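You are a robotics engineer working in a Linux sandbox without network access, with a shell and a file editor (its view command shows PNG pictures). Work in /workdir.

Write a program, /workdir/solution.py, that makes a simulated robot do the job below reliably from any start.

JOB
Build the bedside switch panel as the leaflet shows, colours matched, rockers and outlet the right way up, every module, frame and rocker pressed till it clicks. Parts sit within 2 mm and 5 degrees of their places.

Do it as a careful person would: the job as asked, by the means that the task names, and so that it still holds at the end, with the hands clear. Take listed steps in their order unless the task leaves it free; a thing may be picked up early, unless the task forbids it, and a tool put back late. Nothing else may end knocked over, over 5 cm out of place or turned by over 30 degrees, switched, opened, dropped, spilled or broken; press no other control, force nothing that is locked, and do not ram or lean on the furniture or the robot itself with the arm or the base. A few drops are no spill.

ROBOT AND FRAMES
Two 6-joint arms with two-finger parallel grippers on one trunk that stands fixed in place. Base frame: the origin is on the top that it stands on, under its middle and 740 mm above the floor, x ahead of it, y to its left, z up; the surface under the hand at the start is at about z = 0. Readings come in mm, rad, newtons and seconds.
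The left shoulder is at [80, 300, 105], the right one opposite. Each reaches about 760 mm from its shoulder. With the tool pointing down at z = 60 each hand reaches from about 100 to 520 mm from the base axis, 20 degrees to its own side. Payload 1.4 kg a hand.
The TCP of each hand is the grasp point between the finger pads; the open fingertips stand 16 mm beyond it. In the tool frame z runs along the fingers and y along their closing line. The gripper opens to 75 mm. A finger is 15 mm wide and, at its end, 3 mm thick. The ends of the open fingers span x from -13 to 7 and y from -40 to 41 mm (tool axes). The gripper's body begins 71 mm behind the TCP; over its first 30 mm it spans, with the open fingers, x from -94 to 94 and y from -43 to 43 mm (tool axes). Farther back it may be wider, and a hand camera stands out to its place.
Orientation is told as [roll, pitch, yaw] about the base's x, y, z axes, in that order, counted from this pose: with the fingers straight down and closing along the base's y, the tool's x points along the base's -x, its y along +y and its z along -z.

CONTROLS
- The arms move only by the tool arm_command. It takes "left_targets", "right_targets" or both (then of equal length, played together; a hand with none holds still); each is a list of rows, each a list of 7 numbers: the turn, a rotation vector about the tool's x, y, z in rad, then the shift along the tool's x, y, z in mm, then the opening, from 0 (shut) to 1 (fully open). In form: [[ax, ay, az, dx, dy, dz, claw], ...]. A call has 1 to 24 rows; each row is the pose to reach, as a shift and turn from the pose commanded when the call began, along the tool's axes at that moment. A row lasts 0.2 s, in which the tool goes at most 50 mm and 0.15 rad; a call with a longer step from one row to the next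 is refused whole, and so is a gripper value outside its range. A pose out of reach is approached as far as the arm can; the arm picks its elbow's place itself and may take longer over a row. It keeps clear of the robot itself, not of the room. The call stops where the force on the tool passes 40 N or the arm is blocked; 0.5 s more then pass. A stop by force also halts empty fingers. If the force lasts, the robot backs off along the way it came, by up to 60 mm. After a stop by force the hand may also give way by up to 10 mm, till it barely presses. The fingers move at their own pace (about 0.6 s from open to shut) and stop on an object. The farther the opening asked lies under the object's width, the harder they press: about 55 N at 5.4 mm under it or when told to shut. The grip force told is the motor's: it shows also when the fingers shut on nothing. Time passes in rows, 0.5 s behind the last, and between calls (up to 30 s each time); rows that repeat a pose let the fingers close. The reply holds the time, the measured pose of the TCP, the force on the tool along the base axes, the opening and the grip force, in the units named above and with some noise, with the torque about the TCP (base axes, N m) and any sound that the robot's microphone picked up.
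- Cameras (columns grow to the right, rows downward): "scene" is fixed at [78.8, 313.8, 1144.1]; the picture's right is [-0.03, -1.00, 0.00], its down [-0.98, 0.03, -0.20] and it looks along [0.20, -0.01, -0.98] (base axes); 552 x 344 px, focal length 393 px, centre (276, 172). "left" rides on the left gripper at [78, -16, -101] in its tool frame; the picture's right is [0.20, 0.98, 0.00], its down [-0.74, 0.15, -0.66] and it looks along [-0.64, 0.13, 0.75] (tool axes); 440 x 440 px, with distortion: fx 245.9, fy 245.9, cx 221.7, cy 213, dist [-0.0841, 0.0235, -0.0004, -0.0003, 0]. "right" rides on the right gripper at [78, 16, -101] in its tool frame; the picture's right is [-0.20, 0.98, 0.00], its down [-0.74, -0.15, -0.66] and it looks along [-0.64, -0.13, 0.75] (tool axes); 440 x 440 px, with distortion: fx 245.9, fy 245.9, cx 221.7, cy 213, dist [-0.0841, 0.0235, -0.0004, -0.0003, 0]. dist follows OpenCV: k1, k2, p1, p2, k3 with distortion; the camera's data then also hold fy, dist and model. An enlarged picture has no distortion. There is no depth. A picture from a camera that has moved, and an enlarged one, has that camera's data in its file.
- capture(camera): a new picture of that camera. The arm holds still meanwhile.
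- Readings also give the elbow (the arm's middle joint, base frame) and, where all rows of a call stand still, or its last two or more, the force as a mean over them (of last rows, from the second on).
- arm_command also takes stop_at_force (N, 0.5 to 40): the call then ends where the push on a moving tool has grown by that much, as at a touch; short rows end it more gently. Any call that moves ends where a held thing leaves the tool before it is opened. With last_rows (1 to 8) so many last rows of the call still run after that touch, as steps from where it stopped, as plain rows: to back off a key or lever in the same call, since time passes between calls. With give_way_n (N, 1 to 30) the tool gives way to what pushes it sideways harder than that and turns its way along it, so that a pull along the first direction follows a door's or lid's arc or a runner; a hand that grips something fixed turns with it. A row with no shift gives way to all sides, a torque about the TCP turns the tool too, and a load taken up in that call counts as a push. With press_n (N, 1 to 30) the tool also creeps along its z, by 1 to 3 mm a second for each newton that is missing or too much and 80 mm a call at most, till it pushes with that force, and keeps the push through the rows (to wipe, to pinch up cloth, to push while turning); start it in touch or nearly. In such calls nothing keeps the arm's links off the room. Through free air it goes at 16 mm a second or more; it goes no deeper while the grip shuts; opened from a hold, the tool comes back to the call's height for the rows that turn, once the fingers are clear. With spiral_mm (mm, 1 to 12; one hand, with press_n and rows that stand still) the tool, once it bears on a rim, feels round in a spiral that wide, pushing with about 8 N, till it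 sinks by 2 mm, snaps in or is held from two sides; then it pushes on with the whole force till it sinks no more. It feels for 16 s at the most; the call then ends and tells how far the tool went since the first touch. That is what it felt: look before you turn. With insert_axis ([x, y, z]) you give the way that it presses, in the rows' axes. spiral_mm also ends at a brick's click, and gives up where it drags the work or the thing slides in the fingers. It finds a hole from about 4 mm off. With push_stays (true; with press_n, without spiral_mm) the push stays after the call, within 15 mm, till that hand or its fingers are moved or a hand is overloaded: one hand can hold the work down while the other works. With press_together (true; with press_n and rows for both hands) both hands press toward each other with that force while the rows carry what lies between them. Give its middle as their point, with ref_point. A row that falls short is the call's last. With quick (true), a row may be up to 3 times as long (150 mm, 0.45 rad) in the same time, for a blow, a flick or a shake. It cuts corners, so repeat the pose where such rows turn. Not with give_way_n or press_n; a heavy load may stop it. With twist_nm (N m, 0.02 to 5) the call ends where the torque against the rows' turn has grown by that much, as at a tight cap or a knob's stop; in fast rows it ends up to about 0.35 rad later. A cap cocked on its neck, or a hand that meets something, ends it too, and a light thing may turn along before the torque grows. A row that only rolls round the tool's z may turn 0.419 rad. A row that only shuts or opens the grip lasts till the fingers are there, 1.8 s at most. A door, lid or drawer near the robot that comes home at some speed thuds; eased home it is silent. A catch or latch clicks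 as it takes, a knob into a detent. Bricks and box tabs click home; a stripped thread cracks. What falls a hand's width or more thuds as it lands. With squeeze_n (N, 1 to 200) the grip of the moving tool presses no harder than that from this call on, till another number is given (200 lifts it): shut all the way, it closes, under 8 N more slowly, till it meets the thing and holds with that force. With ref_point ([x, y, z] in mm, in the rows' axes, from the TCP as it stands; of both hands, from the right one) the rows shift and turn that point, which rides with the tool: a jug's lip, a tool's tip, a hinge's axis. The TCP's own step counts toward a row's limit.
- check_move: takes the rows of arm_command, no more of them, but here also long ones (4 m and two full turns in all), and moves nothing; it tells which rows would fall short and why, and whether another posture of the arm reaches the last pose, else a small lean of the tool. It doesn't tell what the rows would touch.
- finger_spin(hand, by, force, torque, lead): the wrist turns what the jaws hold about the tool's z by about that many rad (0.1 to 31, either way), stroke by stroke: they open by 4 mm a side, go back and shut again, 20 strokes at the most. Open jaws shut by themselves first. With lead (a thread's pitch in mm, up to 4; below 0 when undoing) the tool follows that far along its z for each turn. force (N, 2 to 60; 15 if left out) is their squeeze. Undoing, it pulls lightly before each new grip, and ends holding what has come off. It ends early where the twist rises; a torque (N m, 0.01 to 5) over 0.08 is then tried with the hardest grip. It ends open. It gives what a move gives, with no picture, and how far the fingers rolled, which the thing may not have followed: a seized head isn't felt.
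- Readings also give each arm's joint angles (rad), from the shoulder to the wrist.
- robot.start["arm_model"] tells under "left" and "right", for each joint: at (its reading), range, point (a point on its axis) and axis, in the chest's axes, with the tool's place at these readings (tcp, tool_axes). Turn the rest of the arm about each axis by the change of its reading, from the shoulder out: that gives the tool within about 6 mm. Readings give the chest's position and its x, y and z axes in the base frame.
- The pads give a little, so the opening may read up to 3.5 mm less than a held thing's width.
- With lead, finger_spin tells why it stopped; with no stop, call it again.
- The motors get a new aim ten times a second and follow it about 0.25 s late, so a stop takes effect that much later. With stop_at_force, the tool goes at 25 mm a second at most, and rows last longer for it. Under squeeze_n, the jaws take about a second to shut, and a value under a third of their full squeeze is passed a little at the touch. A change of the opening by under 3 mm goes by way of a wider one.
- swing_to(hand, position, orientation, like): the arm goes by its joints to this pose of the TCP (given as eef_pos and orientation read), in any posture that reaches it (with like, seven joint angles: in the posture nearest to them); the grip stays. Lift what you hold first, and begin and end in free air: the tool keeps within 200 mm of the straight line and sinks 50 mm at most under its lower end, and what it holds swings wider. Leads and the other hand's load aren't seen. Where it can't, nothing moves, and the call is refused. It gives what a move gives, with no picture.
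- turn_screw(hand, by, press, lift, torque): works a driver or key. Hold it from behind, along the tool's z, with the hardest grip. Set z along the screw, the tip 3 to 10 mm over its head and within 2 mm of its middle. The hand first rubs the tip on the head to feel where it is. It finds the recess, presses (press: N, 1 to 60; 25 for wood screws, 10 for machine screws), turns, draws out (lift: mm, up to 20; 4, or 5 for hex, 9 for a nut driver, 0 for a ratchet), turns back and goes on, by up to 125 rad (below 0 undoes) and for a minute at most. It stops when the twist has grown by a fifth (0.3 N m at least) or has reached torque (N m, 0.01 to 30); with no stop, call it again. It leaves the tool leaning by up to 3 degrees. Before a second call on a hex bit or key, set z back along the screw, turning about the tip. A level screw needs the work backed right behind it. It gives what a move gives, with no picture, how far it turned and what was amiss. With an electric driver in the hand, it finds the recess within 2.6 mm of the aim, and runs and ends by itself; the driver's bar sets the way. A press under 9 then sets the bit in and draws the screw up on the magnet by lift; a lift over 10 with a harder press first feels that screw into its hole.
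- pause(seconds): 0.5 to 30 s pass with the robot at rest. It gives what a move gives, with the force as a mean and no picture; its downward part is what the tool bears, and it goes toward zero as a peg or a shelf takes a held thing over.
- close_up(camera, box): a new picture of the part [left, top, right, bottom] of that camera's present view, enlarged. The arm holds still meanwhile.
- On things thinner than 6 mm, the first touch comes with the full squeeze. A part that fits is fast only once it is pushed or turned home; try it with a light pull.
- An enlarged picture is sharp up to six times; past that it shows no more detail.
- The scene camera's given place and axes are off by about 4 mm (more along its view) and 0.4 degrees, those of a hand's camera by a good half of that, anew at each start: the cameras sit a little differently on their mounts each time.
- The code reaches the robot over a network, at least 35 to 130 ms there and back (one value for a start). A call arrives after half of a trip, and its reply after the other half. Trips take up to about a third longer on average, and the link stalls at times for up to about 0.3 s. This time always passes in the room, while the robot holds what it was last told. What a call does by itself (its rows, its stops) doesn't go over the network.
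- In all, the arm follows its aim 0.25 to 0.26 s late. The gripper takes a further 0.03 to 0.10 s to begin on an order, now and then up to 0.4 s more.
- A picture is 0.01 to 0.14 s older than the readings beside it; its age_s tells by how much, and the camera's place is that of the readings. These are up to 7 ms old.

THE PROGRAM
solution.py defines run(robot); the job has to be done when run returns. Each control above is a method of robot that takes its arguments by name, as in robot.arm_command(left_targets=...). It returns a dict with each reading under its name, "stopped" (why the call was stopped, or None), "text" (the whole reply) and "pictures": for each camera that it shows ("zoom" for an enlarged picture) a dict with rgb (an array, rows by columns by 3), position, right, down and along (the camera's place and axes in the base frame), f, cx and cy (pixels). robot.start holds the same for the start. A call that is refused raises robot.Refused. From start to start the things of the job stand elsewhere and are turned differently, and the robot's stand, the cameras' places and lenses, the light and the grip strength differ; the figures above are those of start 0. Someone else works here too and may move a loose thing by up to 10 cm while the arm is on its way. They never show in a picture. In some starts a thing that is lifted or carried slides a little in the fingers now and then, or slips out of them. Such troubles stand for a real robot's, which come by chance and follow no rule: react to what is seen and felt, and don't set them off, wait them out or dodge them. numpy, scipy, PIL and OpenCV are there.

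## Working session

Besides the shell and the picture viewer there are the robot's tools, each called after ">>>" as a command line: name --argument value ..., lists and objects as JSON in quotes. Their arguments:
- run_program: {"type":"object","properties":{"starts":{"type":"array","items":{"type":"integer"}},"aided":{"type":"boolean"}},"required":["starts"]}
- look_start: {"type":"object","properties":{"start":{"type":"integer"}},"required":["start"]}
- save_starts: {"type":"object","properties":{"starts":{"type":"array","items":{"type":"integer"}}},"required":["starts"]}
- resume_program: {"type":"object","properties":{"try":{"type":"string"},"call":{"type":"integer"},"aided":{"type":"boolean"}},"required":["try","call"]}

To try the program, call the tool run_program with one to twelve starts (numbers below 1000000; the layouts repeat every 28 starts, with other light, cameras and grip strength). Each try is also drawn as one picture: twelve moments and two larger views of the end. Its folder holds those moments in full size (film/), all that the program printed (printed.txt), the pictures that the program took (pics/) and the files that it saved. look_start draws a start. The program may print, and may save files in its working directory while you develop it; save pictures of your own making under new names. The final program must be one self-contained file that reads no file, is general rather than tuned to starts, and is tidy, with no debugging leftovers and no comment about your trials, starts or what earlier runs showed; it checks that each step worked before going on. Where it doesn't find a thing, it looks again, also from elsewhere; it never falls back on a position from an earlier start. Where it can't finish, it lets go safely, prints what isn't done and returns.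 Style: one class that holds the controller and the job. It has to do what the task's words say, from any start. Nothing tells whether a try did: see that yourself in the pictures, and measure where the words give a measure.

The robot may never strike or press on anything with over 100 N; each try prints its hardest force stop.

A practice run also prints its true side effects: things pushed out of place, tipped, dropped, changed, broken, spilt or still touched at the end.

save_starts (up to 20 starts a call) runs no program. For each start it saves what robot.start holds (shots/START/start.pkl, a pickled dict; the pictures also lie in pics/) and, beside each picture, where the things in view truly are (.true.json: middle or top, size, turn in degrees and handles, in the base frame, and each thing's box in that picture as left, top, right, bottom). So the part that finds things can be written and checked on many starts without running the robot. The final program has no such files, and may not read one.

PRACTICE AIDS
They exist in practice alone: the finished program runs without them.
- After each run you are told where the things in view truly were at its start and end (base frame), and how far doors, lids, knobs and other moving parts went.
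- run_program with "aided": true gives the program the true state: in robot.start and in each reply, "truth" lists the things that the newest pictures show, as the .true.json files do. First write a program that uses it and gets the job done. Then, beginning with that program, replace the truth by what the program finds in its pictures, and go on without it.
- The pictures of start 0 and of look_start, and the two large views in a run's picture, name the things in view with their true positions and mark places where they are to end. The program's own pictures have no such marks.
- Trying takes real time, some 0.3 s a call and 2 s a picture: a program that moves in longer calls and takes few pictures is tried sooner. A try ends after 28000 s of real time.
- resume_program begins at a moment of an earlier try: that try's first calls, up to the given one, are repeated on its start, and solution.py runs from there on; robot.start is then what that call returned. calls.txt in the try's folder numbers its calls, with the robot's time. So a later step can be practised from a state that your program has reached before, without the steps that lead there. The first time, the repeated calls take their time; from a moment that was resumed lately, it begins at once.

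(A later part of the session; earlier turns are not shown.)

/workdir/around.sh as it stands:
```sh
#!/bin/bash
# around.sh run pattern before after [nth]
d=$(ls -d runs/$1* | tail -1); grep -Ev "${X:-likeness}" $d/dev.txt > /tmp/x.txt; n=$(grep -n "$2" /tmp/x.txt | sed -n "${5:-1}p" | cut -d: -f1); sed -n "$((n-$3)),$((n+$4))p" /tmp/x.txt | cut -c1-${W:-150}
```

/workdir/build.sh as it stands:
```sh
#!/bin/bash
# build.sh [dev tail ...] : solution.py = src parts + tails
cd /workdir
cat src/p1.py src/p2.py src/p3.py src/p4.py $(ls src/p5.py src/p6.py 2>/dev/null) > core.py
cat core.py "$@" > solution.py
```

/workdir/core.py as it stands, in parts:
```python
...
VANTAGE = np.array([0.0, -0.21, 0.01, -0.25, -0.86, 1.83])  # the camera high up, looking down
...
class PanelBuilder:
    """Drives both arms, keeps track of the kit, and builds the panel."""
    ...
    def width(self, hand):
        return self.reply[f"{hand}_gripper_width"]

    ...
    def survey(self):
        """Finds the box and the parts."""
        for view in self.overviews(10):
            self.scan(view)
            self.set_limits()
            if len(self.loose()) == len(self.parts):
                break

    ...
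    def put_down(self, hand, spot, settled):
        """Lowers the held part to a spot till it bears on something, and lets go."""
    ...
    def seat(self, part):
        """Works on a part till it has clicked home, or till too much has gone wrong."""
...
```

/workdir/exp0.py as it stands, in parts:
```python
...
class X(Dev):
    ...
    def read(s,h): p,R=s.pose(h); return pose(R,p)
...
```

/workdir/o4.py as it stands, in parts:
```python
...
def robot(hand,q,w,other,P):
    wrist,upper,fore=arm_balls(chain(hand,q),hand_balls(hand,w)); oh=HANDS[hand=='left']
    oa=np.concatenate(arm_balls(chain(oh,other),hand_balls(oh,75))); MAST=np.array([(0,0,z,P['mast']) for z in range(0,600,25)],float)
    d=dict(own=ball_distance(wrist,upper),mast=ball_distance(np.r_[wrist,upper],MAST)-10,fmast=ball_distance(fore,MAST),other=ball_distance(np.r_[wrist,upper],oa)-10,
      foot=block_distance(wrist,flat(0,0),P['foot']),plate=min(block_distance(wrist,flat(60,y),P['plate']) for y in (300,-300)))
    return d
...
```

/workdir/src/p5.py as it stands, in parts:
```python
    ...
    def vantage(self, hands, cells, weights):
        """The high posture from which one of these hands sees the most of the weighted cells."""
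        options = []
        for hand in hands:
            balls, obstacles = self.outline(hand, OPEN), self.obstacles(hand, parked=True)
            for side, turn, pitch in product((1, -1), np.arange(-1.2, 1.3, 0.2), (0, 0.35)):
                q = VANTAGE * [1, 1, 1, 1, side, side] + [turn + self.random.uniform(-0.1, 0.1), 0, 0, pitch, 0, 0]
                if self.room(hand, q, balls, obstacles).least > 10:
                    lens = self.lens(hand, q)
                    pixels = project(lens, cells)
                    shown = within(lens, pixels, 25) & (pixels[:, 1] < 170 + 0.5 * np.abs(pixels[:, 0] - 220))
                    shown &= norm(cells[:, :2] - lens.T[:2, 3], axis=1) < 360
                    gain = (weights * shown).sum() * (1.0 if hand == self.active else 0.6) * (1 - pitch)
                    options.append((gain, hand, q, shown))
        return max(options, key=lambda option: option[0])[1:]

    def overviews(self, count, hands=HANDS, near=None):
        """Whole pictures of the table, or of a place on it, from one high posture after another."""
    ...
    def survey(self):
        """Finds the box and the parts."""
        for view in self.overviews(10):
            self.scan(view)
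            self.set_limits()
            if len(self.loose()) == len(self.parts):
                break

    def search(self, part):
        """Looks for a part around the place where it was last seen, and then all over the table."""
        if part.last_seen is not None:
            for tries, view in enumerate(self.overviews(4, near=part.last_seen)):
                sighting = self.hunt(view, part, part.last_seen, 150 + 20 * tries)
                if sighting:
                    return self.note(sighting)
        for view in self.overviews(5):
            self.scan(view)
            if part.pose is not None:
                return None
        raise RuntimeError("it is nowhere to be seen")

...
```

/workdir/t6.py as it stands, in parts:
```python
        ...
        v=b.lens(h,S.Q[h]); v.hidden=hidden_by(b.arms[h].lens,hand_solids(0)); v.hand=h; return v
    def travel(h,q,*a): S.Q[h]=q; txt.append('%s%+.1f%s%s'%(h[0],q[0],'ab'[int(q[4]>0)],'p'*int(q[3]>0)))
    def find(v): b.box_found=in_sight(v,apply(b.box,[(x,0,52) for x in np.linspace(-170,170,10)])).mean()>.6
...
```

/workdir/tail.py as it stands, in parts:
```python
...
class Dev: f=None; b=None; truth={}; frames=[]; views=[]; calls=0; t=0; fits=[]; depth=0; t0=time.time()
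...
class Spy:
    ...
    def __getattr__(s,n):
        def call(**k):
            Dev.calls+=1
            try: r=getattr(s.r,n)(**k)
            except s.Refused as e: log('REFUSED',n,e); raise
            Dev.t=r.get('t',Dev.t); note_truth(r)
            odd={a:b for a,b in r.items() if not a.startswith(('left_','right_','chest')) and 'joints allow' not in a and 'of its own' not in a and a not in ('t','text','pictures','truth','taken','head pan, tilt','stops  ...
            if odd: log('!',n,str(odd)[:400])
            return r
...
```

```bash
cd /workdir && export OMP_NUM_THREADS=1 && python3 - <<'E'
def sub(f,a,b):
    s=open(f).read(); assert s.count(a)==1,(f,a,s.count(a)); open(f,'w').write(s.replace(a,b))
sub('src/p5.py',' * (1 - pitch)','')
sub('src/p5.py','''np.arange(-1.2, 1.3, 0.2), (0, 0.35)):
                q = VANTAGE * [1, 1, 1, 1, side, side] + [turn + self.random.uniform(-0.1, 0.1), 0, 0, pitch, 0, 0]
''','''np.arange(-1.2, 1.3, 0.2), (0, 0.16)):
                q = VANTAGE * [1, 1, 1, 1, side, side] + [turn + self.random.uniform(-0.1, 0.1), 0, pitch, pitch, 0, 0]
''')
sub('src/p5.py','self.overviews(10)','self.overviews(12)')
sub('src/p5.py','self.overviews(5)','self.overviews(10)')
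E
sed -i 's/int(q\[3\]>0)/int(q[3]>-.2)/' t6.py; ./build.sh; python3 t6.py
```

```text
0 l-0.1ap l-0.8bp 9 l-0.2bp 5 r+0.5bp 1 l-1.2bp 0 []
1 l-0.1ap l-0.8bp r+0.4bp 11 l-0.1bp 4 l-1.2bp 1 l-0.2bp 1 r+0.8bp 1 r-0.1bp 0 []
2 l-0.1ap l-0.8bp r+0.4bp 10 l-0.1bp 3 l-1.2bp 0 []
3 l-0.1ap l-0.8bp 9 l+0.1bp 5 l-1.3b 1 r+0.6bp 0 []
4 l-0.8bp l-0.2ap r+0.4bp r+0.6bp l-0.7bp l-1.2bp 8 l-0.0bp 2 l+0.1bp 2 l-0.1a 0 []
5 l-0.1ap l-0.8bp r+0.4bp r+0.6bp l-1.2bp 9 l+0.0bp 3 l+0.2bp 3 l-0.3bp 3 l-1.2bp 3 r+1.0b 3 r-0.0b 0 []
6 l+0.1a 11 l-1.0bp 4 l-0.4ap 0 []
7 l-0.1ap l-0.8bp 8 l-0.2bp 4 r+0.5bp 0 []
8 l+0.1a 11 l-1.2bp 6 l-0.7a 3 r+1.2ap 2 r+0.7b 0 []
9 l+0.1a l-0.8bp 11 l-0.2bp 6 l+0.9a 3 r+0.6bp 0 []
10 l-0.1ap l-0.8bp r+0.4bp 14 r+1.3a 10 l-0.5a 8 l-1.2bp 1 l-0.3bp 0 []
11 l-0.1ap l-0.8bp 10 l+0.1bp 7 r+0.5bp 4 r+0.7b 2 l-0.2bp 1 l-1.1bp 1 l+0.1ap 0 []
12 l-0.1ap l-0.8bp r+0.4bp 15 r+1.3a 10 r+0.7b 8 l-0.6ap 7 l-0.4bp 2 l-1.0bp 0 []
13 l-0.3ap 12 l-1.2bp 4 r+0.7bp 4 r+1.2ap 2 l-0.7bp 1 l-0.7ap 1 r+0.0bp 1 r+0.9a 1 r+0.5bp 1 l-0.1bp 0 []
14 l+0.1a 11 l-1.2bp 5 l-0.7a 3 l+0.5ap 2 r+0.4bp 1 r-0.0bp 0 []
15 l-0.1ap l-0.8bp r+0.4bp r+0.6bp l-1.2bp 4 l+0.0bp 1 l-0.3bp 1 l+0.0ap 1 l-1.2bp 1 r+1.0b 1 l+0.1bp 1 l-0.7bp 1 [('yellow rocker', array([277.,  57.]))]
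16 l-0.1ap l-0.6bp r+0.4bp r+0.9b 14 l+0.0bp 8 l-0.9bp 5 l-0.0bp 4 l-1.2bp 3 r-0.0b 0 []
17 l-0.1ap 9 l-1.2bp 3 r+1.0ap 0 []
18 l-0.1ap l-0.8bp r+0.4bp 12 l-0.1bp 5 l-1.2bp 2 l+0.0bp 2 r+0.8bp 2 r-0.0b 0 []
19 l-0.1ap 9 l-1.2bp 2 r+1.2ap 0 []
20 l-0.8bp l-0.1ap r+0.4bp 15 r+1.2ap 11 l-0.7ap 9 l-1.2bp 3 l-0.3bp 1 r+0.7bp 1 r+1.0a 1 r-0.1b 0 []
21 l+0.1a l-0.6bp r+0.7bp r+0.5bp l-0.9bp 9 l+0.0bp 4 l+1.2ap 1 l+0.0ap 0 []
22 l-0.1ap 10 l-1.2bp 4 l-0.7a 1 r+0.5bp 0 []
23 l-0.1ap l-0.6bp r+0.4bp 11 l-0.1bp 5 l-1.2bp 1 l+1.1ap 0 []
24 l+0.1a l-0.6bp r+0.4bp l-1.2bp 10 l+0.0bp 5 l+1.1ap 2 l-0.0ap 0 []
25 l-0.1ap l-0.8bp 11 l-0.2bp 7 l+0.9a 5 r+0.6bp 1 l-1.2bp 0 []
26 l-0.1ap l-0.8bp r+0.4bp 14 r+1.3a 11 r+0.7b 10 l-0.6a 7 l-1.2bp 0 []
27 l-0.1ap 8 l-1.0bp 3 r+1.2ap 0 []
```

```bash
cd /workdir && export OMP_NUM_THREADS=1 && (timeout 560 python3 t4.py $(seq 0 13) > /tmp/t4a.txt 2>&1 & timeout 560 python3 t4.py $(seq 14 27) > /tmp/t4b.txt 2>&1; wait); cat /tmp/t4a.txt /tmp/t4b.txt
```

```text
0 300 grm:L7>L blr:L4>L grr:R4>L | clear [27. 20. 90.] 21s
1 300 grm:L7>L | clear [ 8. 33. 72.] 20s
2 300 grm:L7(17)>L rer:R2>L | clear [58. 19. 94.] 23s
3 400 grm:L7>L oum:L6>L rer:L>L grr:L>L blr:R>L grr:L>L | clear [31. 14. 50.] 21s
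4 300 grm:L2>L blr:R>L grr:L7s2(13)>L | clear [39. 29. 67.] 20s
5 300 grm:L9(23)>L yem:L7>L rer:R>L | clear [ 6. 21. 73.] 21s
6 100 oum:L>L rer:R2>L grr:L>L blr:R>L | clear [43. 24. 72.] 23s
7 300 grm:L9s2(18)>L oum:L6>L blr:R>L | clear [34. 28. 86.] 23s
8 0 yem:L4>L grr:R4>L blr:R4>R | clear [17. 39. 47.] 29s
9 300 grm:L7>L blm:L7(13)>L rer:L4>L grr:L>L | clear [23. 46. 93.] 26s
10 100 yem:L2>L rer:R4>L blr:R2>L | clear [38. 34. 83.] 26s
11 300 rem:L4>L oum:L6>L rer:L6>L | clear [29. 22. 60.] 26s
12 100 yem:L7>L rer:R>L blr:R>L yer:R>L | clear [24. 26. 74.] 27s
13 100 yem:L4>L rer:R>L blr:L>L grr:R7s3(30)>L | clear [24. -1. 59.] 30s
14 50 rem:L2s5>L grm:L2>L rer:R2>L yer:R>L | clear [33. 19. 75.] 21s
15 300 grm:L6>L yer:R2>L2 | clear [32. 52. 83.] 13s
16 300 grm:L6>L yem:L4>L rer:R2>L | clear [42. 24. 59.] 17s
17 0 yem:L4>L oum:L2>R rer:R>L grr:R>L blr:R>L yer:R>L | clear [46. 24. 87.] 22s
18 300 grm:L7>L rer:R>L grr:L>L blr:R>L grr:L7s5(26)>L | clear [52. -2. 67.] 23s
19 0 blm:L7>L oum:L>R rer:R4>L blr:R>L yer:R>L grr:R6s5>R | clear [23. 36. 95.] 25s
20 100 blm:L6(30) yem:L>L rer:R>L yer:R>L | clear [ 69. -29.  50.] 19s
21 300 grm:L6>L | clear [20. 25. 79.] 19s
22 0 grm:L7(20)>L yem:L6s2(11)>L oum:L2>R blr:R4>L yer:R>L | clear [ 8. 10. 74.] 34s
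23 300 grm:L7>L oum:L4>L grr:L7(19)>L | clear [46. 33. 84.] 33s
24 300 grm:L7s2(19)>L rer:R2>L | clear [25.  6. 70.] 26s
25 300 rem:L2>L grm:L9>L rer:R2>L grr:L4>L | clear [ 23.  23. 104.] 28s
26 100 grm:L9s2(17)>L yem:L>L oum:L4>L rer:R>L blr:R4s5>L grr:R2>R | clear [ 26. -21.  90.] 35s
27 0 grm:L6>L yem:L2>L oum:L>R rer:R>L grr:R4>L | clear [57.  6. 70.] 25s
```

```bash
cd /workdir && export X='likeness|fit v'; ./around.sh 023_start36 "left the tool" 3 62 | cut -c1-135; cat > drop.py <<'E'

# ---- scripted drops (practice only)
class Drop: armed=False; done=set(); P=0.6; rnd=None; b=None; kinds=('module','frame','rocker')
_getattr=Spy.__getattr__
def spy_get(s,n):
    call=_getattr(s,n)
    if n!='arm_command': return call
    def cmd(**k):
        (key,rows),=k.items()
        if not Drop.armed or len(rows)<7: return call(**k)
        Drop.armed=False; hand=key.split('_')[0]; i=int(Drop.rnd.integers(2,len(rows)-2)); w=min(1,(Drop.b.width(hand)+14)/75)
        rows=[r[:6]+[w if j>=i else r[6]] for j,r in enumerate(rows[:i+3])]
        call(**{key:rows}); r=dict(call(**{key:[[0]*7]*4})); r['stopped']='the held thing left the tool (scripted)'
        log('DROP',Drop.name,'at',r[hand+'_eef_pos'])
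        return r
    return cmd
Spy.__getattr__=spy_get
_travel=PanelBuilder.travel
def travel(self,hand,*a,**k):
    load=self.arms[hand].load; Drop.b=self
    if Drop.rnd is None: Drop.rnd=np.random.default_rng(int(abs(self.robot.start['left_eef_pos'][0])*10)+SEED)
    if load and load.name not in Drop.done:
        Drop.done.add(load.name); Drop.armed=load.kind in Drop.kinds and Drop.rnd.random()<Drop.P; Drop.name=load.name
    try: return _travel(self,hand,*a,**k)
    finally: Drop.armed=False
PanelBuilder.travel=travel
def build(self):
    self.survey()
    for part in self.parts:
        if part.kind=='rocker' and not all(p.seated for p in self.parts if p.kind=='module' and p.seat[0,3]==part.seat[0,3]): continue
        self.seat(part); log('RESULT',part.name,part.seated)
        arm=self.arms[self.active]
        if arm.load:
            with suppress(RuntimeError): self.put_down(self.active,arm.source,arm.source)
PanelBuilder.build=build
SEED=0
E
```

```text
 122   308 deliver left
 122   308   free_spot left .
 122   308   put_down left (170 5 -0) (170 5 -0)
 124   316     ! arm_command {'stopped': 'stopped in row 9 (left hand): the held thing left the tool; the commanded pose is now the mea
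 124   316     raised RuntimeError('left arm: stopped in row 9 (left hand): the held thing left the tool; the commanded pose is now the
 124   316   raised RuntimeError('left arm: stopped in row 9 (left hand): the held thing left the tool; the commanded pose is now the m
 124   316 lose yellow module [171.75   1.11  30.  ]
 124   316 search yellow module
 124   316   resync left
 128   327   travelled left [-0.   -0.21  0.01 -0.25 -0.86  1.83] [332. 143. 327.]
 129   327   look v44 left f 246
 129   327   box (286 14 0 -92deg up 1.00) err 0.3 0.5 -0.6deg foot 0 tilt 0 errs [-0.1 -0.5  0.4  2.8  0.7 -2.  -0.   0.3] [13. -4. -6
 129   327   hunt v44 yellow module [171.75   1.11  30.  ] 150
 130   327     look v45 left f 547
 130   327     recognise yellow module None None
 131   327     look v46 left f 547
 131   327     recognise yellow module None None
 132   327     look v47 left f 547
 132   327     recognise yellow module None None
 132   327     recognise yellow module None None
 132   327     recognise yellow module None None
 133   335   travelled left [ 0.   -0.45  0.12 -0.15  0.    0.  ] [250. 300. 235.]
 134   340   travelled right [ 0.2  -0.21  0.01 -0.25  0.86 -1.83] [289. -96. 336.]
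 135   340   look v48 right f 246
 135   340   box (286 14 0 -92deg up 1.00) err -0.1 0.7 -0.6deg foot 0 tilt 0 errs [-0.3 -0.8  0.1  0.3  0.1  2.1  0.1  0.3] [ 2.  4. -
 135   340   hunt v48 yellow module [171.75   1.11  30.  ] 170
 136   340     look v49 right f 556
 136   340     recognise yellow module 2.09 (190 110 1 -30deg up 0.99) err -1.8 3.5 0.5deg foot 0 tilt 0
 136   340     recognise yellow module 2.07 (193 106 3 151deg up 1.00) err -0.3 1.1 0.6deg foot 0 tilt 0
 136   340     recognise yellow module 1.61 (199 115 7 -40deg up 0.89) err 1.8 3.3 -10.4deg foot 0 tilt 0
 136   340     recognise yellow module 1.84 (196 123 5 141deg up 0.83) err 0.3 8.1 -9.3deg foot 0 tilt 0
 136   340     recognise yellow module 2.07 (193 105 4 -29deg up 1.00) err -0.2 0.5 0.9deg foot 0 tilt 0
 136   340     recognise yellow module 1.77 (183 112 2 151deg up 0.95) err -4.9 4.6 0.9deg foot 0 tilt 0
 136   340   note yellow module 2.09 (190 110 1 -30deg up 0.99) err -1.8 3.5 0.5deg foot 0 tilt 0
 136   340 take yellow module
 136   340   way right z [ 0.2   0.   -0.98] y [0. 1. 0.] at [-2.  0. 43.] open 65 effort 1.6 rest 1.2
 137   349   travelled right [ 1.2   0.58 -0.29 -0.29 -0.1  -1.75] [191. 108.  71.]
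 138   349   look v50 right f 574
 138   349   recognise yellow module 2.05 (196 108 4 -30deg up 1.00) err 3.4 2.6 -0.3deg foot 0 tilt 0
 138   349   note yellow module 2.05 (199 106 0 -30deg up 1.00) err 5.9 0.6 -0.3deg foot 0 tilt 0
 139   355   settled miss [0.5 0.2 1.1] [ 0.2 -0.3 -0. ]
 140   358   stroke to h 0.0 F 0.8: at [0.7 0.2 2.8] [-0.1 -0.2 -0.1] force [0.9, 0.1, 0.5] w 64.4
 141   359   grip 0 -> 43.6
 141   359   lose yellow module [196.44 107.63  21.69]
 142   361   stroke to h 24.0 F 0.0: at [-0.5 -0.6 21.3] [-0.4 -0.   0.3] force [0.9, -0.7, -1.4] w 43.6
 143   361   look v51 right f 428
 143   361   held off [ 1.   1.2 -0.1] [0.1 0.1 0.4]
 143   361 deliver right
 143   361   insert right (-32 0 28)
 145   369     travelled right [ 1.    0.55 -0.45 -0.27  0.1   0.51] [288.  45. 117.]
 146   369     look v52 right f 426
 146   369     held off [0.6 0.2 0.1] [0.1 0.3 0.5]
 146   369     box (287 13 0 -92deg up 1.00) err 1.0 0.2 -0.6deg foot 0 tilt 0 errs [-0.  -0.4  0.3 -0.  -0.2  2.1  0.1  0.3] [ 1.  3. 
 146   369     line_up right (-32 0 28) (287 14 -0)
 148   380       settled miss [0.8 0.4 1.1] [ 0.2 -0.1  0.1]
 149   380       look v53 right f 428
 149   380       held off [0.6 0.5 0.5] [-0.1  0.5  0.4]
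 151   392       settled miss [-0.1 -0.9  0.6] [-0.   0.2  0.1]
 152   392       look v54 right f 426
 152   392       held off [ 0.2 -0.1  0.4] [0.1 0.4 0.5]
 154   403       settled miss [-1.   1.6  1.1] [ 0.  -0.2 -0. ]
 155   403       look v55 right f 428
 155   403       held off [ 0.8 -0.1  0.4] [0.1 0.4 0.5]
 157   415       settled miss [ 0.3  1.  -0. ] [ 0.1 -0.2 -0. ]
 158   415       look v56 right f 428
 158   415       held off [0.3 0.  0.5] [0.1 0.4 0.4]
```

```bash
cd /workdir && cat >> drop.py <<'E'
_init=PanelBuilder.__init__
def init(self,robot):
    _init(self,robot)
    if tuple(Dev.truth['box']['centre'][:2]) in ((297,110),(285,119),(270,93),(275,103)): Drop.P=0
PanelBuilder.__init__=init
E
sed -i "s/('t','text','pictures','truth','taken','head pan, tilt','stops so far') and b is not None}/('t','text','pictures','truth','taken','head pan, tilt','stops so far') and b is not None and not (n=='check_move' and 'short' not in r['text'])}/" tail.py; ./build.sh tail.py drop.py && python3 -c "import solution"
```

```text
(no output)
```

>>> run_program --starts '[40,41,48,54,42,43,44,45,47,49]' --aided true

```text
start 40: the program ran to its end; ended at 1517 s after 593 calls; force stops 0; side effects: none; picture: runs/025_start40/film.png
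truly, at the start (base frame, mm): switch box middle [297.0, 110.0, 26.0], turned -90.0 degrees; red switch module middle [189.0, 397.0, 18.0], turned 87.0 degrees; do-not-disturb rocker middle [368.0, -244.0, 5.0], turned -72.0 degrees; green switch module middle [455.0, 450.0, 18.0], turned -105.0 degrees; make-up-room rocker middle [121.0, -71.0, 5.0], turned -129.0 degrees; blue switch module middle [478.0, 361.0, 18.0], turned 95.0 degrees; bed lamp rocker middle [243.0, -169.0, 5.0], turned 22.0 degrees; yellow switch module middle [100.0, 474.0, 18.0], turned -8.0 degrees; desk lamp rocker middle [312.0, -167.0, 5.0], turned 115.0 degrees; grey switch module middle [328.0, 383.0, 18.0], turned -95.0 degrees; master rocker middle [465.0, -173.0, 5.0], turned -74.0 degrees; outlet module middle [335.0, 451.0, 18.0], turned -90.0 degrees; cover frame middle [451.0, 281.0, 6.0], turned -75.0 degrees; cover frame middle [460.0, 163.0, 6.0], turned -96.0 degrees; cover frame middle [437.0, 53.0, 6.0], turned -90.0 degrees; cover frame middle [450.0, -63.0, 6.0], turned 61.0 degrees
truly, at the end (base frame, mm): switch box middle [297.0, 110.0, 26.0], turned -90.0 degrees; red switch module middle [297.0, 250.0, 46.0], turned -90.0 degrees; do-not-disturb rocker middle [297.0, 250.0, 65.0], turned -90.0 degrees; green switch module middle [297.0, 228.0, 46.0], turned 90.0 degrees; make-up-room rocker middle [297.0, 228.0, 65.0], turned -89.0 degrees; blue switch module middle [297.0, 164.0, 46.0], turned -90.0 degrees; bed lamp rocker middle [297.0, 164.0, 65.0], turned -89.0 degrees; yellow switch module middle [297.0, 142.0, 46.0], turned -90.0 degrees; desk lamp rocker middle [297.0, 142.0, 65.0], turned -90.0 degrees; master rocker middle [297.0, 67.0, 65.0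], turned -90.0 degrees; outlet module middle [297.0, -19.0, 46.0], turned -90.0 degrees; cover frame middle [297.0, 239.0, 58.0], turned -180.0 degrees; cover frame middle [297.0, 153.0, 58.0], turned 90.0 degrees; cover frame middle [297.0, 67.0, 58.0], turned -180.0 degrees; cover frame middle [297.0, -19.0, 58.0], turned -180.0 degrees; shampoo bottle middle [252.0, -395.0, 65.0], turned -90.0 degrees
red module: the arm would meet the robot there
The panel is built.

start 41: the program ran to its end; ended at 1313 s after 540 calls; force stops 0; side effects: none; picture: runs/025_start41/film.png
truly, at the start (base frame, mm): switch box middle [285.0, 119.0, 26.0], turned -92.0 degrees; red switch module middle [235.0, 358.0, 18.0], turned 33.0 degrees; do-not-disturb rocker middle [381.0, -266.0, 5.0], turned 113.0 degrees; green switch module middle [441.0, 461.0, 18.0], turned -73.0 degrees; make-up-room rocker middle [297.0, -189.0, 5.0], turned -53.0 degrees; blue switch module middle [455.0, 363.0, 18.0], turned 62.0 degrees; bed lamp rocker middle [250.0, -127.0, 5.0], turned 100.0 degrees; yellow switch module middle [66.0, 477.0, 18.0], turned 128.0 degrees; desk lamp rocker middle [355.0, -153.0, 5.0], turned -166.0 degrees; grey switch module middle [355.0, 402.0, 18.0], turned -83.0 degrees; master rocker middle [554.0, -148.0, 5.0], turned 111.0 degrees; outlet module middle [285.0, 473.0, 18.0], turned 81.0 degrees; cover frame middle [425.0, 279.0, 6.0], turned -98.0 degrees; cover frame middle [437.0, 168.0, 6.0], turned -90.0 degrees; cover frame middle [440.0, 53.0, 6.0], turned 116.0 degrees; cover frame middle [437.0, -62.0, 6.0], turned -90.0 degrees
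truly, at the end (base frame, mm): switch box middle [285.0, 119.0, 26.0], turned -92.0 degrees; red switch module middle [289.0, 259.0, 46.0], turned -92.0 degrees; do-not-disturb rocker middle [289.0, 259.0, 65.0], turned -91.0 degrees; green switch module middle [288.0, 236.0, 46.0], turned 88.0 degrees; make-up-room rocker middle [288.0, 236.0, 65.0], turned -92.0 degrees; blue switch module middle [286.0, 173.0, 46.0], turned -92.0 degrees; bed lamp rocker middle [286.0, 173.0, 65.0], turned -92.0 degrees; yellow switch module middle [285.0, 150.0, 46.0], turned -92.0 degrees; desk lamp rocker middle [285.0, 150.0, 65.0], turned -92.0 degrees; grey switch module middle [284.0, 76.0, 46.0], turned 88.0 degrees; master rocker middle [284.0, 76.0, 65.0], turned -92.0 degrees; outlet module middle [281.0, -10.0, 46.0], turned -92.0 degrees; cover frame middle [289.0, 248.0, 58.0], turned 88.0 degrees; cover frame middle [286.0, 162.0, 58.0], turned 88.0 degrees; cover frame middle [284.0, 76.0, 58.0], turned 88.0 degrees; cover frame middle [281.0, -10.0, 58.0], turned -92.0 degrees
yellow rocker: left arm: left hand out of reach, approached as far as the arm can
yellow rocker: left arm: left hand out of reach, approached as far as the arm can
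The panel is built.

start 48: the program ran to its end; ended at 1397 s after 572 calls; force stops 0; side effects: none; picture: runs/025_start48/film.png
truly, at the start (base frame, mm): switch box middle [270.0, 93.0, 26.0], turned -93.0 degrees; red switch module middle [240.0, 329.0, 18.0], turned -115.0 degrees; do-not-disturb rocker middle [373.0, -268.0, 5.0], turned -149.0 degrees; green switch module middle [291.0, 389.0, 18.0], turned -78.0 degrees; make-up-room rocker middle [123.0, -5.0, 5.0], turned 77.0 degrees; blue switch module middle [575.0, 361.0, 18.0], turned 0.0 degrees; bed lamp rocker middle [85.0, -177.0, 5.0], turned -163.0 degrees; desk lamp rocker middle [283.0, -178.0, 5.0], turned -31.0 degrees; grey switch module middle [354.0, 348.0, 18.0], turned -94.0 degrees; master rocker middle [477.0, -178.0, 5.0], turned -91.0 degrees; outlet module middle [430.0, 411.0, 18.0], turned -119.0 degrees; cover frame middle [437.0, 282.0, 6.0], turned -90.0 degrees; cover frame middle [436.0, 180.0, 6.0], turned -90.0 degrees; cover frame middle [430.0, 61.0, 6.0], turned -101.0 degrees; cover frame middle [412.0, -63.0, 6.0], turned -92.0 degrees; body wash bottle middle [412.0, -395.0, 65.0], turned -90.0 degrees
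truly, at the end (base frame, mm): switch box middle [270.0, 93.0, 26.0], turned -93.0 degrees; do-not-disturb rocker middle [277.0, 233.0, 65.0], turned -92.0 degrees; make-up-room rocker middle [276.0, 210.0, 65.0], turned -93.0 degrees; blue switch module middle [273.0, 147.0, 46.0], turned -93.0 degrees; bed lamp rocker middle [61.0, -231.0, 5.0], turned 169.0 degrees; desk lamp rocker middle [272.0, 124.0, 65.0], turned -93.0 degrees; grey switch module middle [268.0, 50.0, 46.0], turned 87.0 degrees; master rocker middle [268.0, 50.0, 65.0], turned -94.0 degrees; outlet module middle [264.0, -36.0, 46.0], turned -93.0 degrees; cover frame middle [277.0, 222.0, 58.0], turned -92.0 degrees; cover frame middle [273.0, 136.0, 58.0], turned 87.0 degrees; cover frame middle [268.0, 50.0, 58.0], turned 87.0 degrees; cover frame middle [264.0, -36.0, 58.0], turned -93.0 degrees; shampoo bottle middle [252.0, -395.0, 65.0], turned -90.0 degrees; conditioner bottle middle [332.0, -395.0, 65.0], turned -90.0 degrees; drip grid middle [322.0, -323.0, 13.0], turned 0.0 degrees
red module: the arm would meet the robot there
blue rocker: right arm: stopped in row 4 (right hand): the held thing left the tool; the commanded pose is now the measured one
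blue rocker: the fingers missed it
blue rocker: there is no grasp for it
blue rocker: there is no grasp for it
blue rocker: there is no grasp for it
blue rocker: there is no grasp for it
blue rocker: there is no grasp for it
blue rocker: there is no grasp for it
blue rocker: there is no grasp for it
blue rocker: there is no grasp for it
yellow rocker: the arm would meet the robot there
yellow rocker: the left hand does not reach there
Not done: blue rocker

start 54: the program ran to its end; ended at 1745 s after 698 calls; force stops 0; side effects: none; picture: runs/025_start54/film.png
truly, at the start (base frame, mm): switch box middle [275.0, 103.0, 26.0], turned -92.0 degrees; red switch module middle [245.0, 337.0, 18.0], turned -72.0 degrees; do-not-disturb rocker middle [328.0, -221.0, 5.0], turned -173.0 degrees; green switch module middle [557.0, 350.0, 18.0], turned 166.0 degrees; make-up-room rocker middle [98.0, -25.0, 5.0], turned 4.0 degrees; blue switch module middle [450.0, 377.0, 18.0], turned -114.0 degrees; bed lamp rocker middle [103.0, -162.0, 5.0], turned 24.0 degrees; yellow switch module middle [202.0, 448.0, 18.0], turned -123.0 degrees; grey switch module middle [277.0, 400.0, 18.0], turned -105.0 degrees; master rocker middle [396.0, -227.0, 5.0], turned 16.0 degrees; outlet module middle [303.0, 482.0, 18.0], turned -81.0 degrees; cover frame middle [472.0, 289.0, 6.0], turned -162.0 degrees; cover frame middle [411.0, 160.0, 6.0], turned -6.0 degrees; cover frame middle [437.0, 39.0, 6.0], turned -87.0 degrees; cover frame middle [434.0, -77.0, 6.0], turned -76.0 degrees; body wash bottle middle [412.0, -395.0, 65.0], turned -90.0 degrees
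truly, at the end (base frame, mm): switch box middle [275.0, 103.0, 26.0], turned -92.0 degrees; do-not-disturb rocker middle [279.0, 244.0, 65.0], turned -92.0 degrees; make-up-room rocker middle [278.0, 221.0, 65.0], turned -91.0 degrees; yellow switch module middle [275.0, 135.0, 46.0], turned 88.0 degrees; desk lamp rocker middle [275.0, 135.0, 65.0], turned -92.0 degrees; grey switch module middle [273.0, 60.0, 46.0], turned -92.0 degrees; master rocker middle [273.0, 60.0, 65.0], turned -92.0 degrees; outlet module middle [271.0, -25.0, 46.0], turned -92.0 degrees; cover frame middle [279.0, 232.0, 58.0], turned 178.0 degrees; cover frame middle [276.0, 146.0, 58.0], turned 179.0 degrees; cover frame middle [273.0, 60.0, 58.0], turned 178.0 degrees; cover frame middle [271.0, -25.0, 58.0], turned -91.0 degrees; shampoo bottle middle [252.0, -395.0, 65.0], turned -90.0 degrees; conditioner bottle middle [332.0, -395.0, 65.0], turned -90.0 degrees; drip grid middle [322.0, -323.0, 13.0], turned 0.0 degrees; body wash bottle middle [412.0, -395.0, 65.0], turned -90.0 degrees
blue rocker: left arm: left hand out of reach, approached as far as the arm can
yellow rocker: left arm: left hand out of reach, approached as far as the arm can
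The panel is built.

start 42: the program ran to its end; ended at 2694 s after 1150 calls; force stops 2, the hardest at 46 N; side effects: none; picture: runs/025_start42/film.png
truly, at the start (base frame, mm): switch box middle [301.0, 61.0, 26.0], turned -92.0 degrees; red switch module middle [166.0, 225.0, 18.0], turned 66.0 degrees; do-not-disturb rocker middle [379.0, -290.0, 5.0], turned 48.0 degrees; green switch module middle [403.0, 426.0, 18.0], turned 52.0 degrees; make-up-room rocker middle [149.0, -99.0, 5.0], turned 171.0 degrees; blue switch module middle [480.0, 335.0, 18.0], turned -89.0 degrees; bed lamp rocker middle [141.0, -242.0, 5.0], turned 134.0 degrees; yellow switch module middle [266.0, 319.0, 18.0], turned -89.0 degrees; desk lamp rocker middle [287.0, -269.0, 5.0], turned 139.0 degrees; grey switch module middle [342.0, 304.0, 18.0], turned -87.0 degrees; master rocker middle [479.0, -270.0, 5.0], turned -96.0 degrees; outlet module middle [326.0, 383.0, 18.0], turned 44.0 degrees; cover frame middle [450.0, 238.0, 6.0], turned -77.0 degrees; cover frame middle [476.0, 111.0, 6.0], turned -92.0 degrees; cover frame middle [479.0, 0.0, 6.0], turned -84.0 degrees; cover frame middle [454.0, -109.0, 6.0], turned -81.0 degrees
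truly, at the end (base frame, mm): switch box middle [301.0, 61.0, 26.0], turned -92.0 degrees; do-not-disturb rocker middle [306.0, 202.0, 65.0], turned -92.0 degrees; make-up-room rocker middle [305.0, 179.0, 65.0], turned -92.0 degrees; blue switch module middle [303.0, 116.0, 46.0], turned 88.0 degrees; bed lamp rocker middle [303.0, 116.0, 65.0], turned -92.0 degrees; yellow switch module middle [302.0, 93.0, 46.0], turned 88.0 degrees; desk lamp rocker middle [302.0, 93.0, 65.0], turned -92.0 degrees; grey switch module middle [300.0, 18.0, 46.0], turned -92.0 degrees; master rocker middle [300.0, 18.0, 65.0], turned -91.0 degrees; outlet module middle [297.0, -68.0, 46.0], turned -92.0 degrees; cover frame middle [306.0, 190.0, 58.0], turned 178.0 degrees; cover frame middle [303.0, 104.0, 58.0], turned 88.0 degrees; cover frame middle [300.0, 18.0, 58.0], turned 178.0 degrees; cover frame middle [297.0, -68.0, 58.0], turned -92.0 degrees; shampoo bottle middle [252.0, -445.0, 65.0], turned -90.0 degrees; conditioner bottle middle [332.0, -445.0, 65.0], turned -90.0 degrees
green module: left arm: the held thing left the tool (scripted)
green module: the fingers missed it
blue module: left arm: the held thing left the tool (scripted)
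blue module: it is nowhere to be seen
blue module: left arm: stopped in row 15 (left hand): the force on the tool passed its limit at 40 N (the readings are from after the stop); the commanded pose is now the measured one
blue module: the fingers met something
yellow module: left arm: the held thing left the tool (scripted)
grey module: left arm: the held thing left the tool (scripted)
outlet: left arm: the held thing left the tool (scripted)
frame 1: left arm: the held thing left the tool (scripted)
frame 3: left arm: the held thing left the tool (scripted)
frame 4: right arm: the held thing left the tool (scripted)
red rocker: right arm: the held thing left the tool (scripted)
red rocker: left arm: stopped in row 12 (left hand): the force on the tool passed its limit at 46 N (the readings are from after the stop); the commanded pose is now the measured one
red rocker: the left hand does not reach there
red rocker: the fingers met something
green rocker: left arm: the held thing left the tool (scripted)
blue rocker: right arm: the held thing left the tool (scripted)
yellow rocker: right arm: the held thing left the tool (scripted)
grey rocker: right arm: the held thing left the tool (scripted)
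The panel is built.

start 43: the program ran to its end; ended at 2036 s after 870 calls; force stops 0; side effects: none; picture: runs/025_start43/film.png
truly, at the start (base frame, mm): switch box middle [275.0, 314.0, 26.0], turned -98.0 degrees; red switch module middle [143.0, 506.0, 18.0], turned -124.0 degrees; do-not-disturb rocker middle [405.0, -58.0, 5.0], turned -87.0 degrees; make-up-room rocker middle [104.0, 87.0, 5.0], turned 100.0 degrees; blue switch module middle [440.0, 609.0, 18.0], turned -105.0 degrees; bed lamp rocker middle [276.0, -43.0, 5.0], turned 142.0 degrees; yellow switch module middle [173.0, 668.0, 18.0], turned -31.0 degrees; desk lamp rocker middle [277.0, 57.0, 5.0], turned -19.0 degrees; grey switch module middle [310.0, 589.0, 18.0], turned 60.0 degrees; master rocker middle [469.0, 9.0, 5.0], turned -29.0 degrees; outlet module middle [256.0, 674.0, 18.0], turned -176.0 degrees; cover frame middle [435.0, 499.0, 6.0], turned -89.0 degrees; cover frame middle [432.0, 378.0, 6.0], turned -94.0 degrees; cover frame middle [417.0, 261.0, 6.0], turned -89.0 degrees; cover frame middle [426.0, 145.0, 6.0], turned -88.0 degrees; brown pump head middle [411.0, -270.0, 9.0], turned -90.0 degrees
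truly, at the end (base frame, mm): switch box middle [275.0, 314.0, 26.0], turned -98.0 degrees; do-not-disturb rocker middle [293.0, 453.0, 65.0], turned -98.0 degrees; make-up-room rocker middle [290.0, 430.0, 65.0], turned -98.0 degrees; bed lamp rocker middle [276.0, -43.0, 5.0], turned 142.0 degrees; yellow switch module middle [279.0, 345.0, 46.0], turned 83.0 degrees; desk lamp rocker middle [279.0, 345.0, 65.0], turned -98.0 degrees; grey switch module middle [269.0, 271.0, 46.0], turned -98.0 degrees; master rocker middle [269.0, 271.0, 65.0], turned -97.0 degrees; outlet module middle [258.0, 186.0, 46.0], turned -98.0 degrees; cover frame middle [291.0, 441.0, 58.0], turned -98.0 degrees; cover frame middle [280.0, 356.0, 58.0], turned 172.0 degrees; cover frame middle [269.0, 271.0, 58.0], turned 82.0 degrees; cover frame middle [258.0, 186.0, 58.0], turned 173.0 degrees; shampoo bottle middle [252.0, -195.0, 65.0], turned -90.0 degrees; conditioner bottle middle [332.0, -195.0, 65.0], turned -90.0 degrees; white pump head middle [251.0, -270.0, 9.0], turned -90.0 degrees
red module: left arm: the held thing left the tool (scripted)
green module: left arm: the held thing left the tool (scripted)
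blue module: left arm: the held thing left the tool (scripted)
blue module: the left hand does not reach there
blue module: there is no grasp for it
blue module: the fingers missed it
blue module: left arm: stopped in row 2 (left hand): the arm was blocked (hand on something outside); the commanded pose is now the measured one
blue module: the fingers met something
blue module: there is no grasp for it
blue module: the left hand does not reach there
blue module: there is no grasp for it
blue module: the fingers missed it
yellow module: left arm: the held thing left the tool (scripted)
frame 1: left arm: the held thing left the tool (scripted)
frame 2: left arm: the held thing left the tool (scripted)
frame 3: left arm: the held thing left the tool (scripted)
frame 3: there is no grasp for it
frame 4: left arm: the held thing left the tool (scripted)
frame 4: left arm: stopped in row 10 (left hand): the held thing left the tool; the commanded pose is now the measured one
red rocker: right arm: the held thing left the tool (scripted)
green rocker: left arm: the held thing left the tool (scripted)
green rocker: the fingers met something
green rocker: left arm: stopped in row 11 (left hand): the held thing left the tool; the commanded pose is now the measured one
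yellow rocker: left arm: the held thing left the tool (scripted)
grey rocker: left arm: the held thing left the tool (scripted)
Not done: blue module, blue rocker

start 44: the program ran to its end; ended at 3490 s after 1629 calls; force stops 4, the hardest at 40 N; side effects: module outlet is still touched; picture: runs/025_start44/film.png
truly, at the start (base frame, mm): switch box middle [284.0, 303.0, 26.0], turned -87.0 degrees; red switch module middle [174.0, 541.0, 18.0], turned 35.0 degrees; do-not-disturb rocker middle [310.0, -56.0, 5.0], turned 13.0 degrees; green switch module middle [506.0, 638.0, 18.0], turned -31.0 degrees; make-up-room rocker middle [260.0, 65.0, 5.0], turned 91.0 degrees; blue switch module middle [432.0, 585.0, 18.0], turned -85.0 degrees; bed lamp rocker middle [161.0, -13.0, 5.0], turned -162.0 degrees; yellow switch module middle [281.0, 643.0, 18.0], turned -2.0 degrees; desk lamp rocker middle [358.0, 76.0, 5.0], turned -105.0 degrees; grey switch module middle [331.0, 571.0, 18.0], turned 119.0 degrees; master rocker middle [446.0, 22.0, 5.0], turned -71.0 degrees; outlet module middle [363.0, 665.0, 18.0], turned 7.0 degrees; cover frame middle [445.0, 488.0, 6.0], turned -92.0 degrees; cover frame middle [457.0, 356.0, 6.0], turned -96.0 degrees; cover frame middle [459.0, 237.0, 6.0], turned -80.0 degrees; cover frame middle [472.0, 127.0, 6.0], turned -178.0 degrees
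truly, at the end (base frame, mm): switch box middle [284.0, 303.0, 26.0], turned -87.0 degrees; red switch module middle [275.0, 443.0, 46.0], turned 93.0 degrees; do-not-disturb rocker middle [310.0, -56.0, 5.0], turned 13.0 degrees; green switch module middle [277.0, 420.0, 46.0], turned 94.0 degrees; make-up-room rocker middle [260.0, 65.0, 5.0], turned 91.0 degrees; blue switch module middle [280.0, 357.0, 46.0], turned -87.0 degrees; bed lamp rocker middle [161.0, -13.0, 5.0], turned -162.0 degrees; yellow switch module middle [282.0, 334.0, 46.0], turned -86.0 degrees; desk lamp rocker middle [358.0, 76.0, 5.0], turned -105.0 degrees; grey switch module middle [287.0, 260.0, 46.0], turned -87.0 degrees; master rocker middle [446.0, 22.0, 5.0], turned -71.0 degrees; outlet module middle [105.0, 722.0, 94.0], turned 85.0 degrees; cover frame middle [324.0, 707.0, 6.0], turned -90.0 degrees; cover frame middle [494.0, 346.0, 6.0], turned -90.0 degrees; cover frame middle [459.0, 237.0, 6.0], turned -80.0 degrees; cover frame middle [472.0, 127.0, 6.0], turned -178.0 degrees
yellow rocker: left arm: stopped in row 5 (left hand): the arm was blocked (forearm on something outside); the commanded pose is now the measured one
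yellow rocker: left arm: stopped in row 5 (left hand): the arm was blocked (forearm on something outside); the commanded pose is now the measured one
yellow rocker: left arm: stopped in row 6 (left hand): the arm was blocked (forearm on something outside); the commanded pose is now the measured one
yellow rocker: left arm: stopped in row 7 (left hand): the arm was blocked (forearm on something outside); the commanded pose is now the measured one
yellow rocker: left arm: stopped in row 5 (left hand): the arm was blocked (forearm on something outside); the commanded pose is now the measured one
yellow rocker: left arm: stopped in row 6 (left hand): the arm was blocked (forearm on something outside); the commanded pose is now the measured one
grey rocker: left arm: stopped in row 6 (left hand): the arm was blocked (forearm on something outside); the commanded pose is now the measured one
grey rocker: left arm: stopped in row 7 (left hand): the arm was blocked (forearm on something outside); the commanded pose is now the measured one
grey rocker: left arm: stopped in row 6 (left hand): the arm was blocked (forearm on something outside); the commanded pose is now the measured one
grey rocker: left arm: stopped in row 7 (left hand): the arm was blocked (forearm on something outside); the commanded pose is now the measured one
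grey rocker: left arm: stopped in row 6 (left hand): the arm was blocked (forearm on something outside); the commanded pose is now the measured one
grey rocker: left arm: stopped in row 6 (left hand): the arm was blocked (forearm on something outside); the commanded pose is now the measured one
grey rocker: left arm: stopped in row 8 (left hand): the arm was blocked (forearm on something outside); the commanded pose is now the measured one
grey rocker: left arm: stopped in row 8 (left hand): the arm was blocked (forearm on something outside); the commanded pose is now the measured one
grey rocker: left arm: stopped in row 6 (left hand): the arm was blocked (forearm on something outside); the commanded pose is now the measured one
grey rocker: left arm: stopped in row 6 (left hand): the arm was blocked (forearm on something outside); the commanded pose is now the measured one
Not done: outlet, frame 1, frame 2, frame 3, frame 4, red rocker, green rocker, blue rocker, yellow rocker, grey rocker

start 45: the program ran to its end; ended at 1594 s after 668 calls; force stops 0; side effects: none; picture: runs/025_start45/film.png
truly, at the start (base frame, mm): switch box middle [247.0, -8.0, 26.0], turned -109.0 degrees; red switch module middle [248.0, 263.0, 18.0], turned -65.0 degrees; do-not-disturb rocker middle [376.0, -326.0, 5.0], turned -163.0 degrees; green switch module middle [371.0, 315.0, 18.0], turned 136.0 degrees; make-up-room rocker middle [227.0, -260.0, 5.0], turned 163.0 degrees; blue switch module middle [392.0, 240.0, 18.0], turned 171.0 degrees; bed lamp rocker middle [301.0, -324.0, 5.0], turned 85.0 degrees; yellow switch module middle [305.0, 364.0, 18.0], turned -166.0 degrees; desk lamp rocker middle [366.0, -248.0, 5.0], turned -17.0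 degrees; grey switch module middle [336.0, 248.0, 18.0], turned -81.0 degrees; master rocker middle [468.0, -266.0, 5.0], turned -9.0 degrees; outlet module middle [226.0, 342.0, 18.0], turned -84.0 degrees; cover frame middle [469.0, 174.0, 6.0], turned 173.0 degrees; cover frame middle [426.0, 67.0, 6.0], turned -90.0 degrees; cover frame middle [457.0, -45.0, 6.0], turned -96.0 degrees; cover frame middle [462.0, -161.0, 6.0], turned -82.0 degrees
truly, at the end (base frame, mm): switch box middle [247.0, -8.0, 26.0], turned -109.0 degrees; red switch module middle [293.0, 125.0, 46.0], turned 71.0 degrees; do-not-disturb rocker middle [428.0, -126.0, 5.0], turned 167.0 degrees; make-up-room rocker middle [285.0, 104.0, 65.0], turned -107.0 degrees; bed lamp rocker middle [265.0, 44.0, 65.0], turned -109.0 degrees; yellow switch module middle [258.0, 22.0, 46.0], turned 71.0 degrees; desk lamp rocker middle [258.0, 22.0, 65.0], turned -110.0 degrees; grey switch module middle [233.0, -48.0, 46.0], turned 71.0 degrees; master rocker middle [233.0, -48.0, 65.0], turned -108.0 degrees; outlet module middle [205.0, -130.0, 46.0], turned -109.0 degrees; cover frame middle [289.0, 114.0, 58.0], turned -19.0 degrees; cover frame middle [261.0, 33.0, 58.0], turned 160.0 degrees; cover frame middle [233.0, -48.0, 58.0], turned -109.0 degrees; cover frame middle [205.0, -130.0, 58.0], turned -109.0 degrees; shampoo bottle middle [252.0, -495.0, 65.0], turned -90.0 degrees; drip grid middle [322.0, -423.0, 13.0], turned 0.0 degrees
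blue module: left arm: the held thing left the tool (scripted)
yellow module: left arm: the held thing left the tool (scripted)
frame 3: right arm: the held thing left the tool (scripted)
frame 4: right arm: the held thing left the tool (scripted)
red rocker: right arm: the held thing left the tool (scripted)
red rocker: the fingers missed it
red rocker: the fingers missed it
red rocker: the fingers missed it
red rocker: the fingers missed it
red rocker: the fingers missed it
red rocker: the fingers missed it
red rocker: the fingers missed it
red rocker: the fingers missed it
red rocker: the fingers missed it
yellow rocker: right arm: the held thing left the tool (scripted)
Not done: red rocker

start 47: the program ran to its end; ended at 2044 s after 853 calls; force stops 0; side effects: none; picture: runs/025_start47/film.png
truly, at the start (base frame, mm): switch box middle [297.0, 16.0, 26.0], turned -88.0 degrees; red switch module middle [203.0, 272.0, 18.0], turned -112.0 degrees; do-not-disturb rocker middle [355.0, -324.0, 5.0], turned -40.0 degrees; green switch module middle [398.0, 286.0, 18.0], turned 25.0 degrees; make-up-room rocker middle [153.0, -167.0, 5.0], turned -147.0 degrees; blue switch module middle [504.0, 292.0, 18.0], turned 131.0 degrees; bed lamp rocker middle [263.0, -275.0, 5.0], turned -97.0 degrees; yellow switch module middle [263.0, 355.0, 18.0], turned 56.0 degrees; desk lamp rocker middle [386.0, -255.0, 5.0], turned -26.0 degrees; grey switch module middle [317.0, 283.0, 18.0], turned -55.0 degrees; master rocker middle [495.0, -297.0, 5.0], turned -59.0 degrees; outlet module middle [355.0, 384.0, 18.0], turned -122.0 degrees; cover frame middle [446.0, 181.0, 6.0], turned 22.0 degrees; cover frame middle [424.0, 67.0,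 6.0], turned -90.0 degrees; cover frame middle [454.0, -43.0, 6.0], turned -74.0 degrees; cover frame middle [455.0, -153.0, 6.0], turned -91.0 degrees
truly, at the end (base frame, mm): switch box middle [297.0, 16.0, 26.0], turned -88.0 degrees; do-not-disturb rocker middle [294.0, 157.0, 65.0], turned -88.0 degrees; make-up-room rocker middle [294.0, 134.0, 65.0], turned -89.0 degrees; blue switch module middle [296.0, 71.0, 46.0], turned 92.0 degrees; bed lamp rocker middle [296.0, 71.0, 65.0], turned -87.0 degrees; yellow switch module middle [297.0, 48.0, 46.0], turned 92.0 degrees; desk lamp rocker middle [297.0, 48.0, 65.0], turned -87.0 degrees; grey switch module middle [299.0, -27.0, 46.0], turned -89.0 degrees; master rocker middle [299.0, -27.0, 65.0], turned -88.0 degrees; outlet module middle [301.0, -113.0, 46.0], turned -88.0 degrees; cover frame middle [294.0, 145.0, 58.0], turned 2.0 degrees; cover frame middle [296.0, 59.0, 58.0], turned -89.0 degrees; cover frame middle [298.0, -27.0, 58.0], turned -88.0 degrees; cover frame middle [301.0, -113.0, 58.0], turned -88.0 degrees; shampoo bottle middle [252.0, -495.0, 65.0], turned -90.0 degrees; drip grid middle [322.0, -423.0, 13.0], turned 0.0 degrees
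green module: left arm: the held thing left the tool (scripted)
yellow module: left arm: the held thing left the tool (scripted)
yellow module: right arm: stopped in row 4 (right hand): the held thing left the tool; the commanded pose is now the measured one
outlet: right arm: right hand out of reach, approached as far as the arm can
frame 2: left arm: the held thing left the tool (scripted)
frame 3: right arm: the held thing left the tool (scripted)
red rocker: right arm: the held thing left the tool (scripted)
green rocker: left arm: left hand out of reach, approached as far as the arm can
green rocker: right arm: the held thing left the tool (scripted)
blue rocker: right arm: the held thing left the tool (scripted)
The panel is built.

start 49: the program ran to its end; ended at 1696 s after 714 calls; force stops 0; side effects: none; picture: runs/025_start49/film.png
truly, at the start (base frame, mm): switch box middle [259.0, 312.0, 26.0], turned -82.0 degrees; red switch module middle [105.0, 504.0, 18.0], turned 65.0 degrees; do-not-disturb rocker middle [382.0, -18.0, 5.0], turned -117.0 degrees; green switch module middle [393.0, 686.0, 18.0], turned -172.0 degrees; make-up-room rocker middle [161.0, 80.0, 5.0], turned 75.0 degrees; blue switch module middle [422.0, 590.0, 18.0], turned 78.0 degrees; bed lamp rocker middle [251.0, -36.0, 5.0], turned 59.0 degrees; yellow switch module middle [177.0, 571.0, 18.0], turned -134.0 degrees; desk lamp rocker middle [277.0, 74.0, 5.0], turned -51.0 degrees; grey switch module middle [337.0, 555.0, 18.0], turned -90.0 degrees; master rocker middle [467.0, 17.0, 5.0], turned -55.0 degrees; outlet module middle [270.0, 579.0, 18.0], turned -113.0 degrees; cover frame middle [435.0, 488.0, 6.0], turned 145.0 degrees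; cover frame middle [449.0, 367.0, 6.0], turned -96.0 degrees; cover frame middle [464.0, 256.0, 6.0], turned -83.0 degrees; cover frame middle [475.0, 133.0, 6.0], turned -91.0 degrees
truly, at the end (base frame, mm): switch box middle [259.0, 312.0, 26.0], turned -82.0 degrees; do-not-disturb rocker middle [240.0, 452.0, 65.0], turned -82.0 degrees; make-up-room rocker middle [243.0, 429.0, 65.0], turned -82.0 degrees; bed lamp rocker middle [252.0, 366.0, 65.0], turned -83.0 degrees; desk lamp rocker middle [255.0, 344.0, 65.0], turned -82.0 degrees; grey switch module middle [265.0, 270.0, 46.0], turned -82.0 degrees; master rocker middle [265.0, 270.0, 65.0], turned -82.0 degrees; outlet module middle [276.0, 185.0, 46.0], turned -82.0 degrees; cover frame middle [242.0, 440.0, 58.0], turned 97.0 degrees; cover frame middle [253.0, 355.0, 58.0], turned -173.0 degrees; cover frame middle [265.0, 270.0, 58.0], turned -172.0 degrees; cover frame middle [276.0, 185.0, 58.0], turned -82.0 degrees; shampoo bottle middle [252.0, -195.0, 65.0], turned -90.0 degrees; conditioner bottle middle [332.0, -195.0, 65.0], turned -90.0 degrees; white pump head middle [251.0, -270.0, 9.0], turned -90.0 degrees; green pump head middle [331.0, -270.0, 9.0], turned -90.0 degrees
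red module: left arm: the held thing left the tool (scripted)
blue module: left arm: the held thing left the tool (scripted)
blue module: the left hand does not reach there
frame 1: left arm: the held thing left the tool (scripted)
frame 4: left arm: the held thing left the tool (scripted)
green rocker: left arm: the held thing left the tool (scripted)
blue rocker: left arm: the held thing left the tool (scripted)
blue rocker: the fingers met something
yellow rocker: left arm: the held thing left the tool (scripted)
grey rocker: left arm: the held thing left the tool (scripted)
The panel is built.
```

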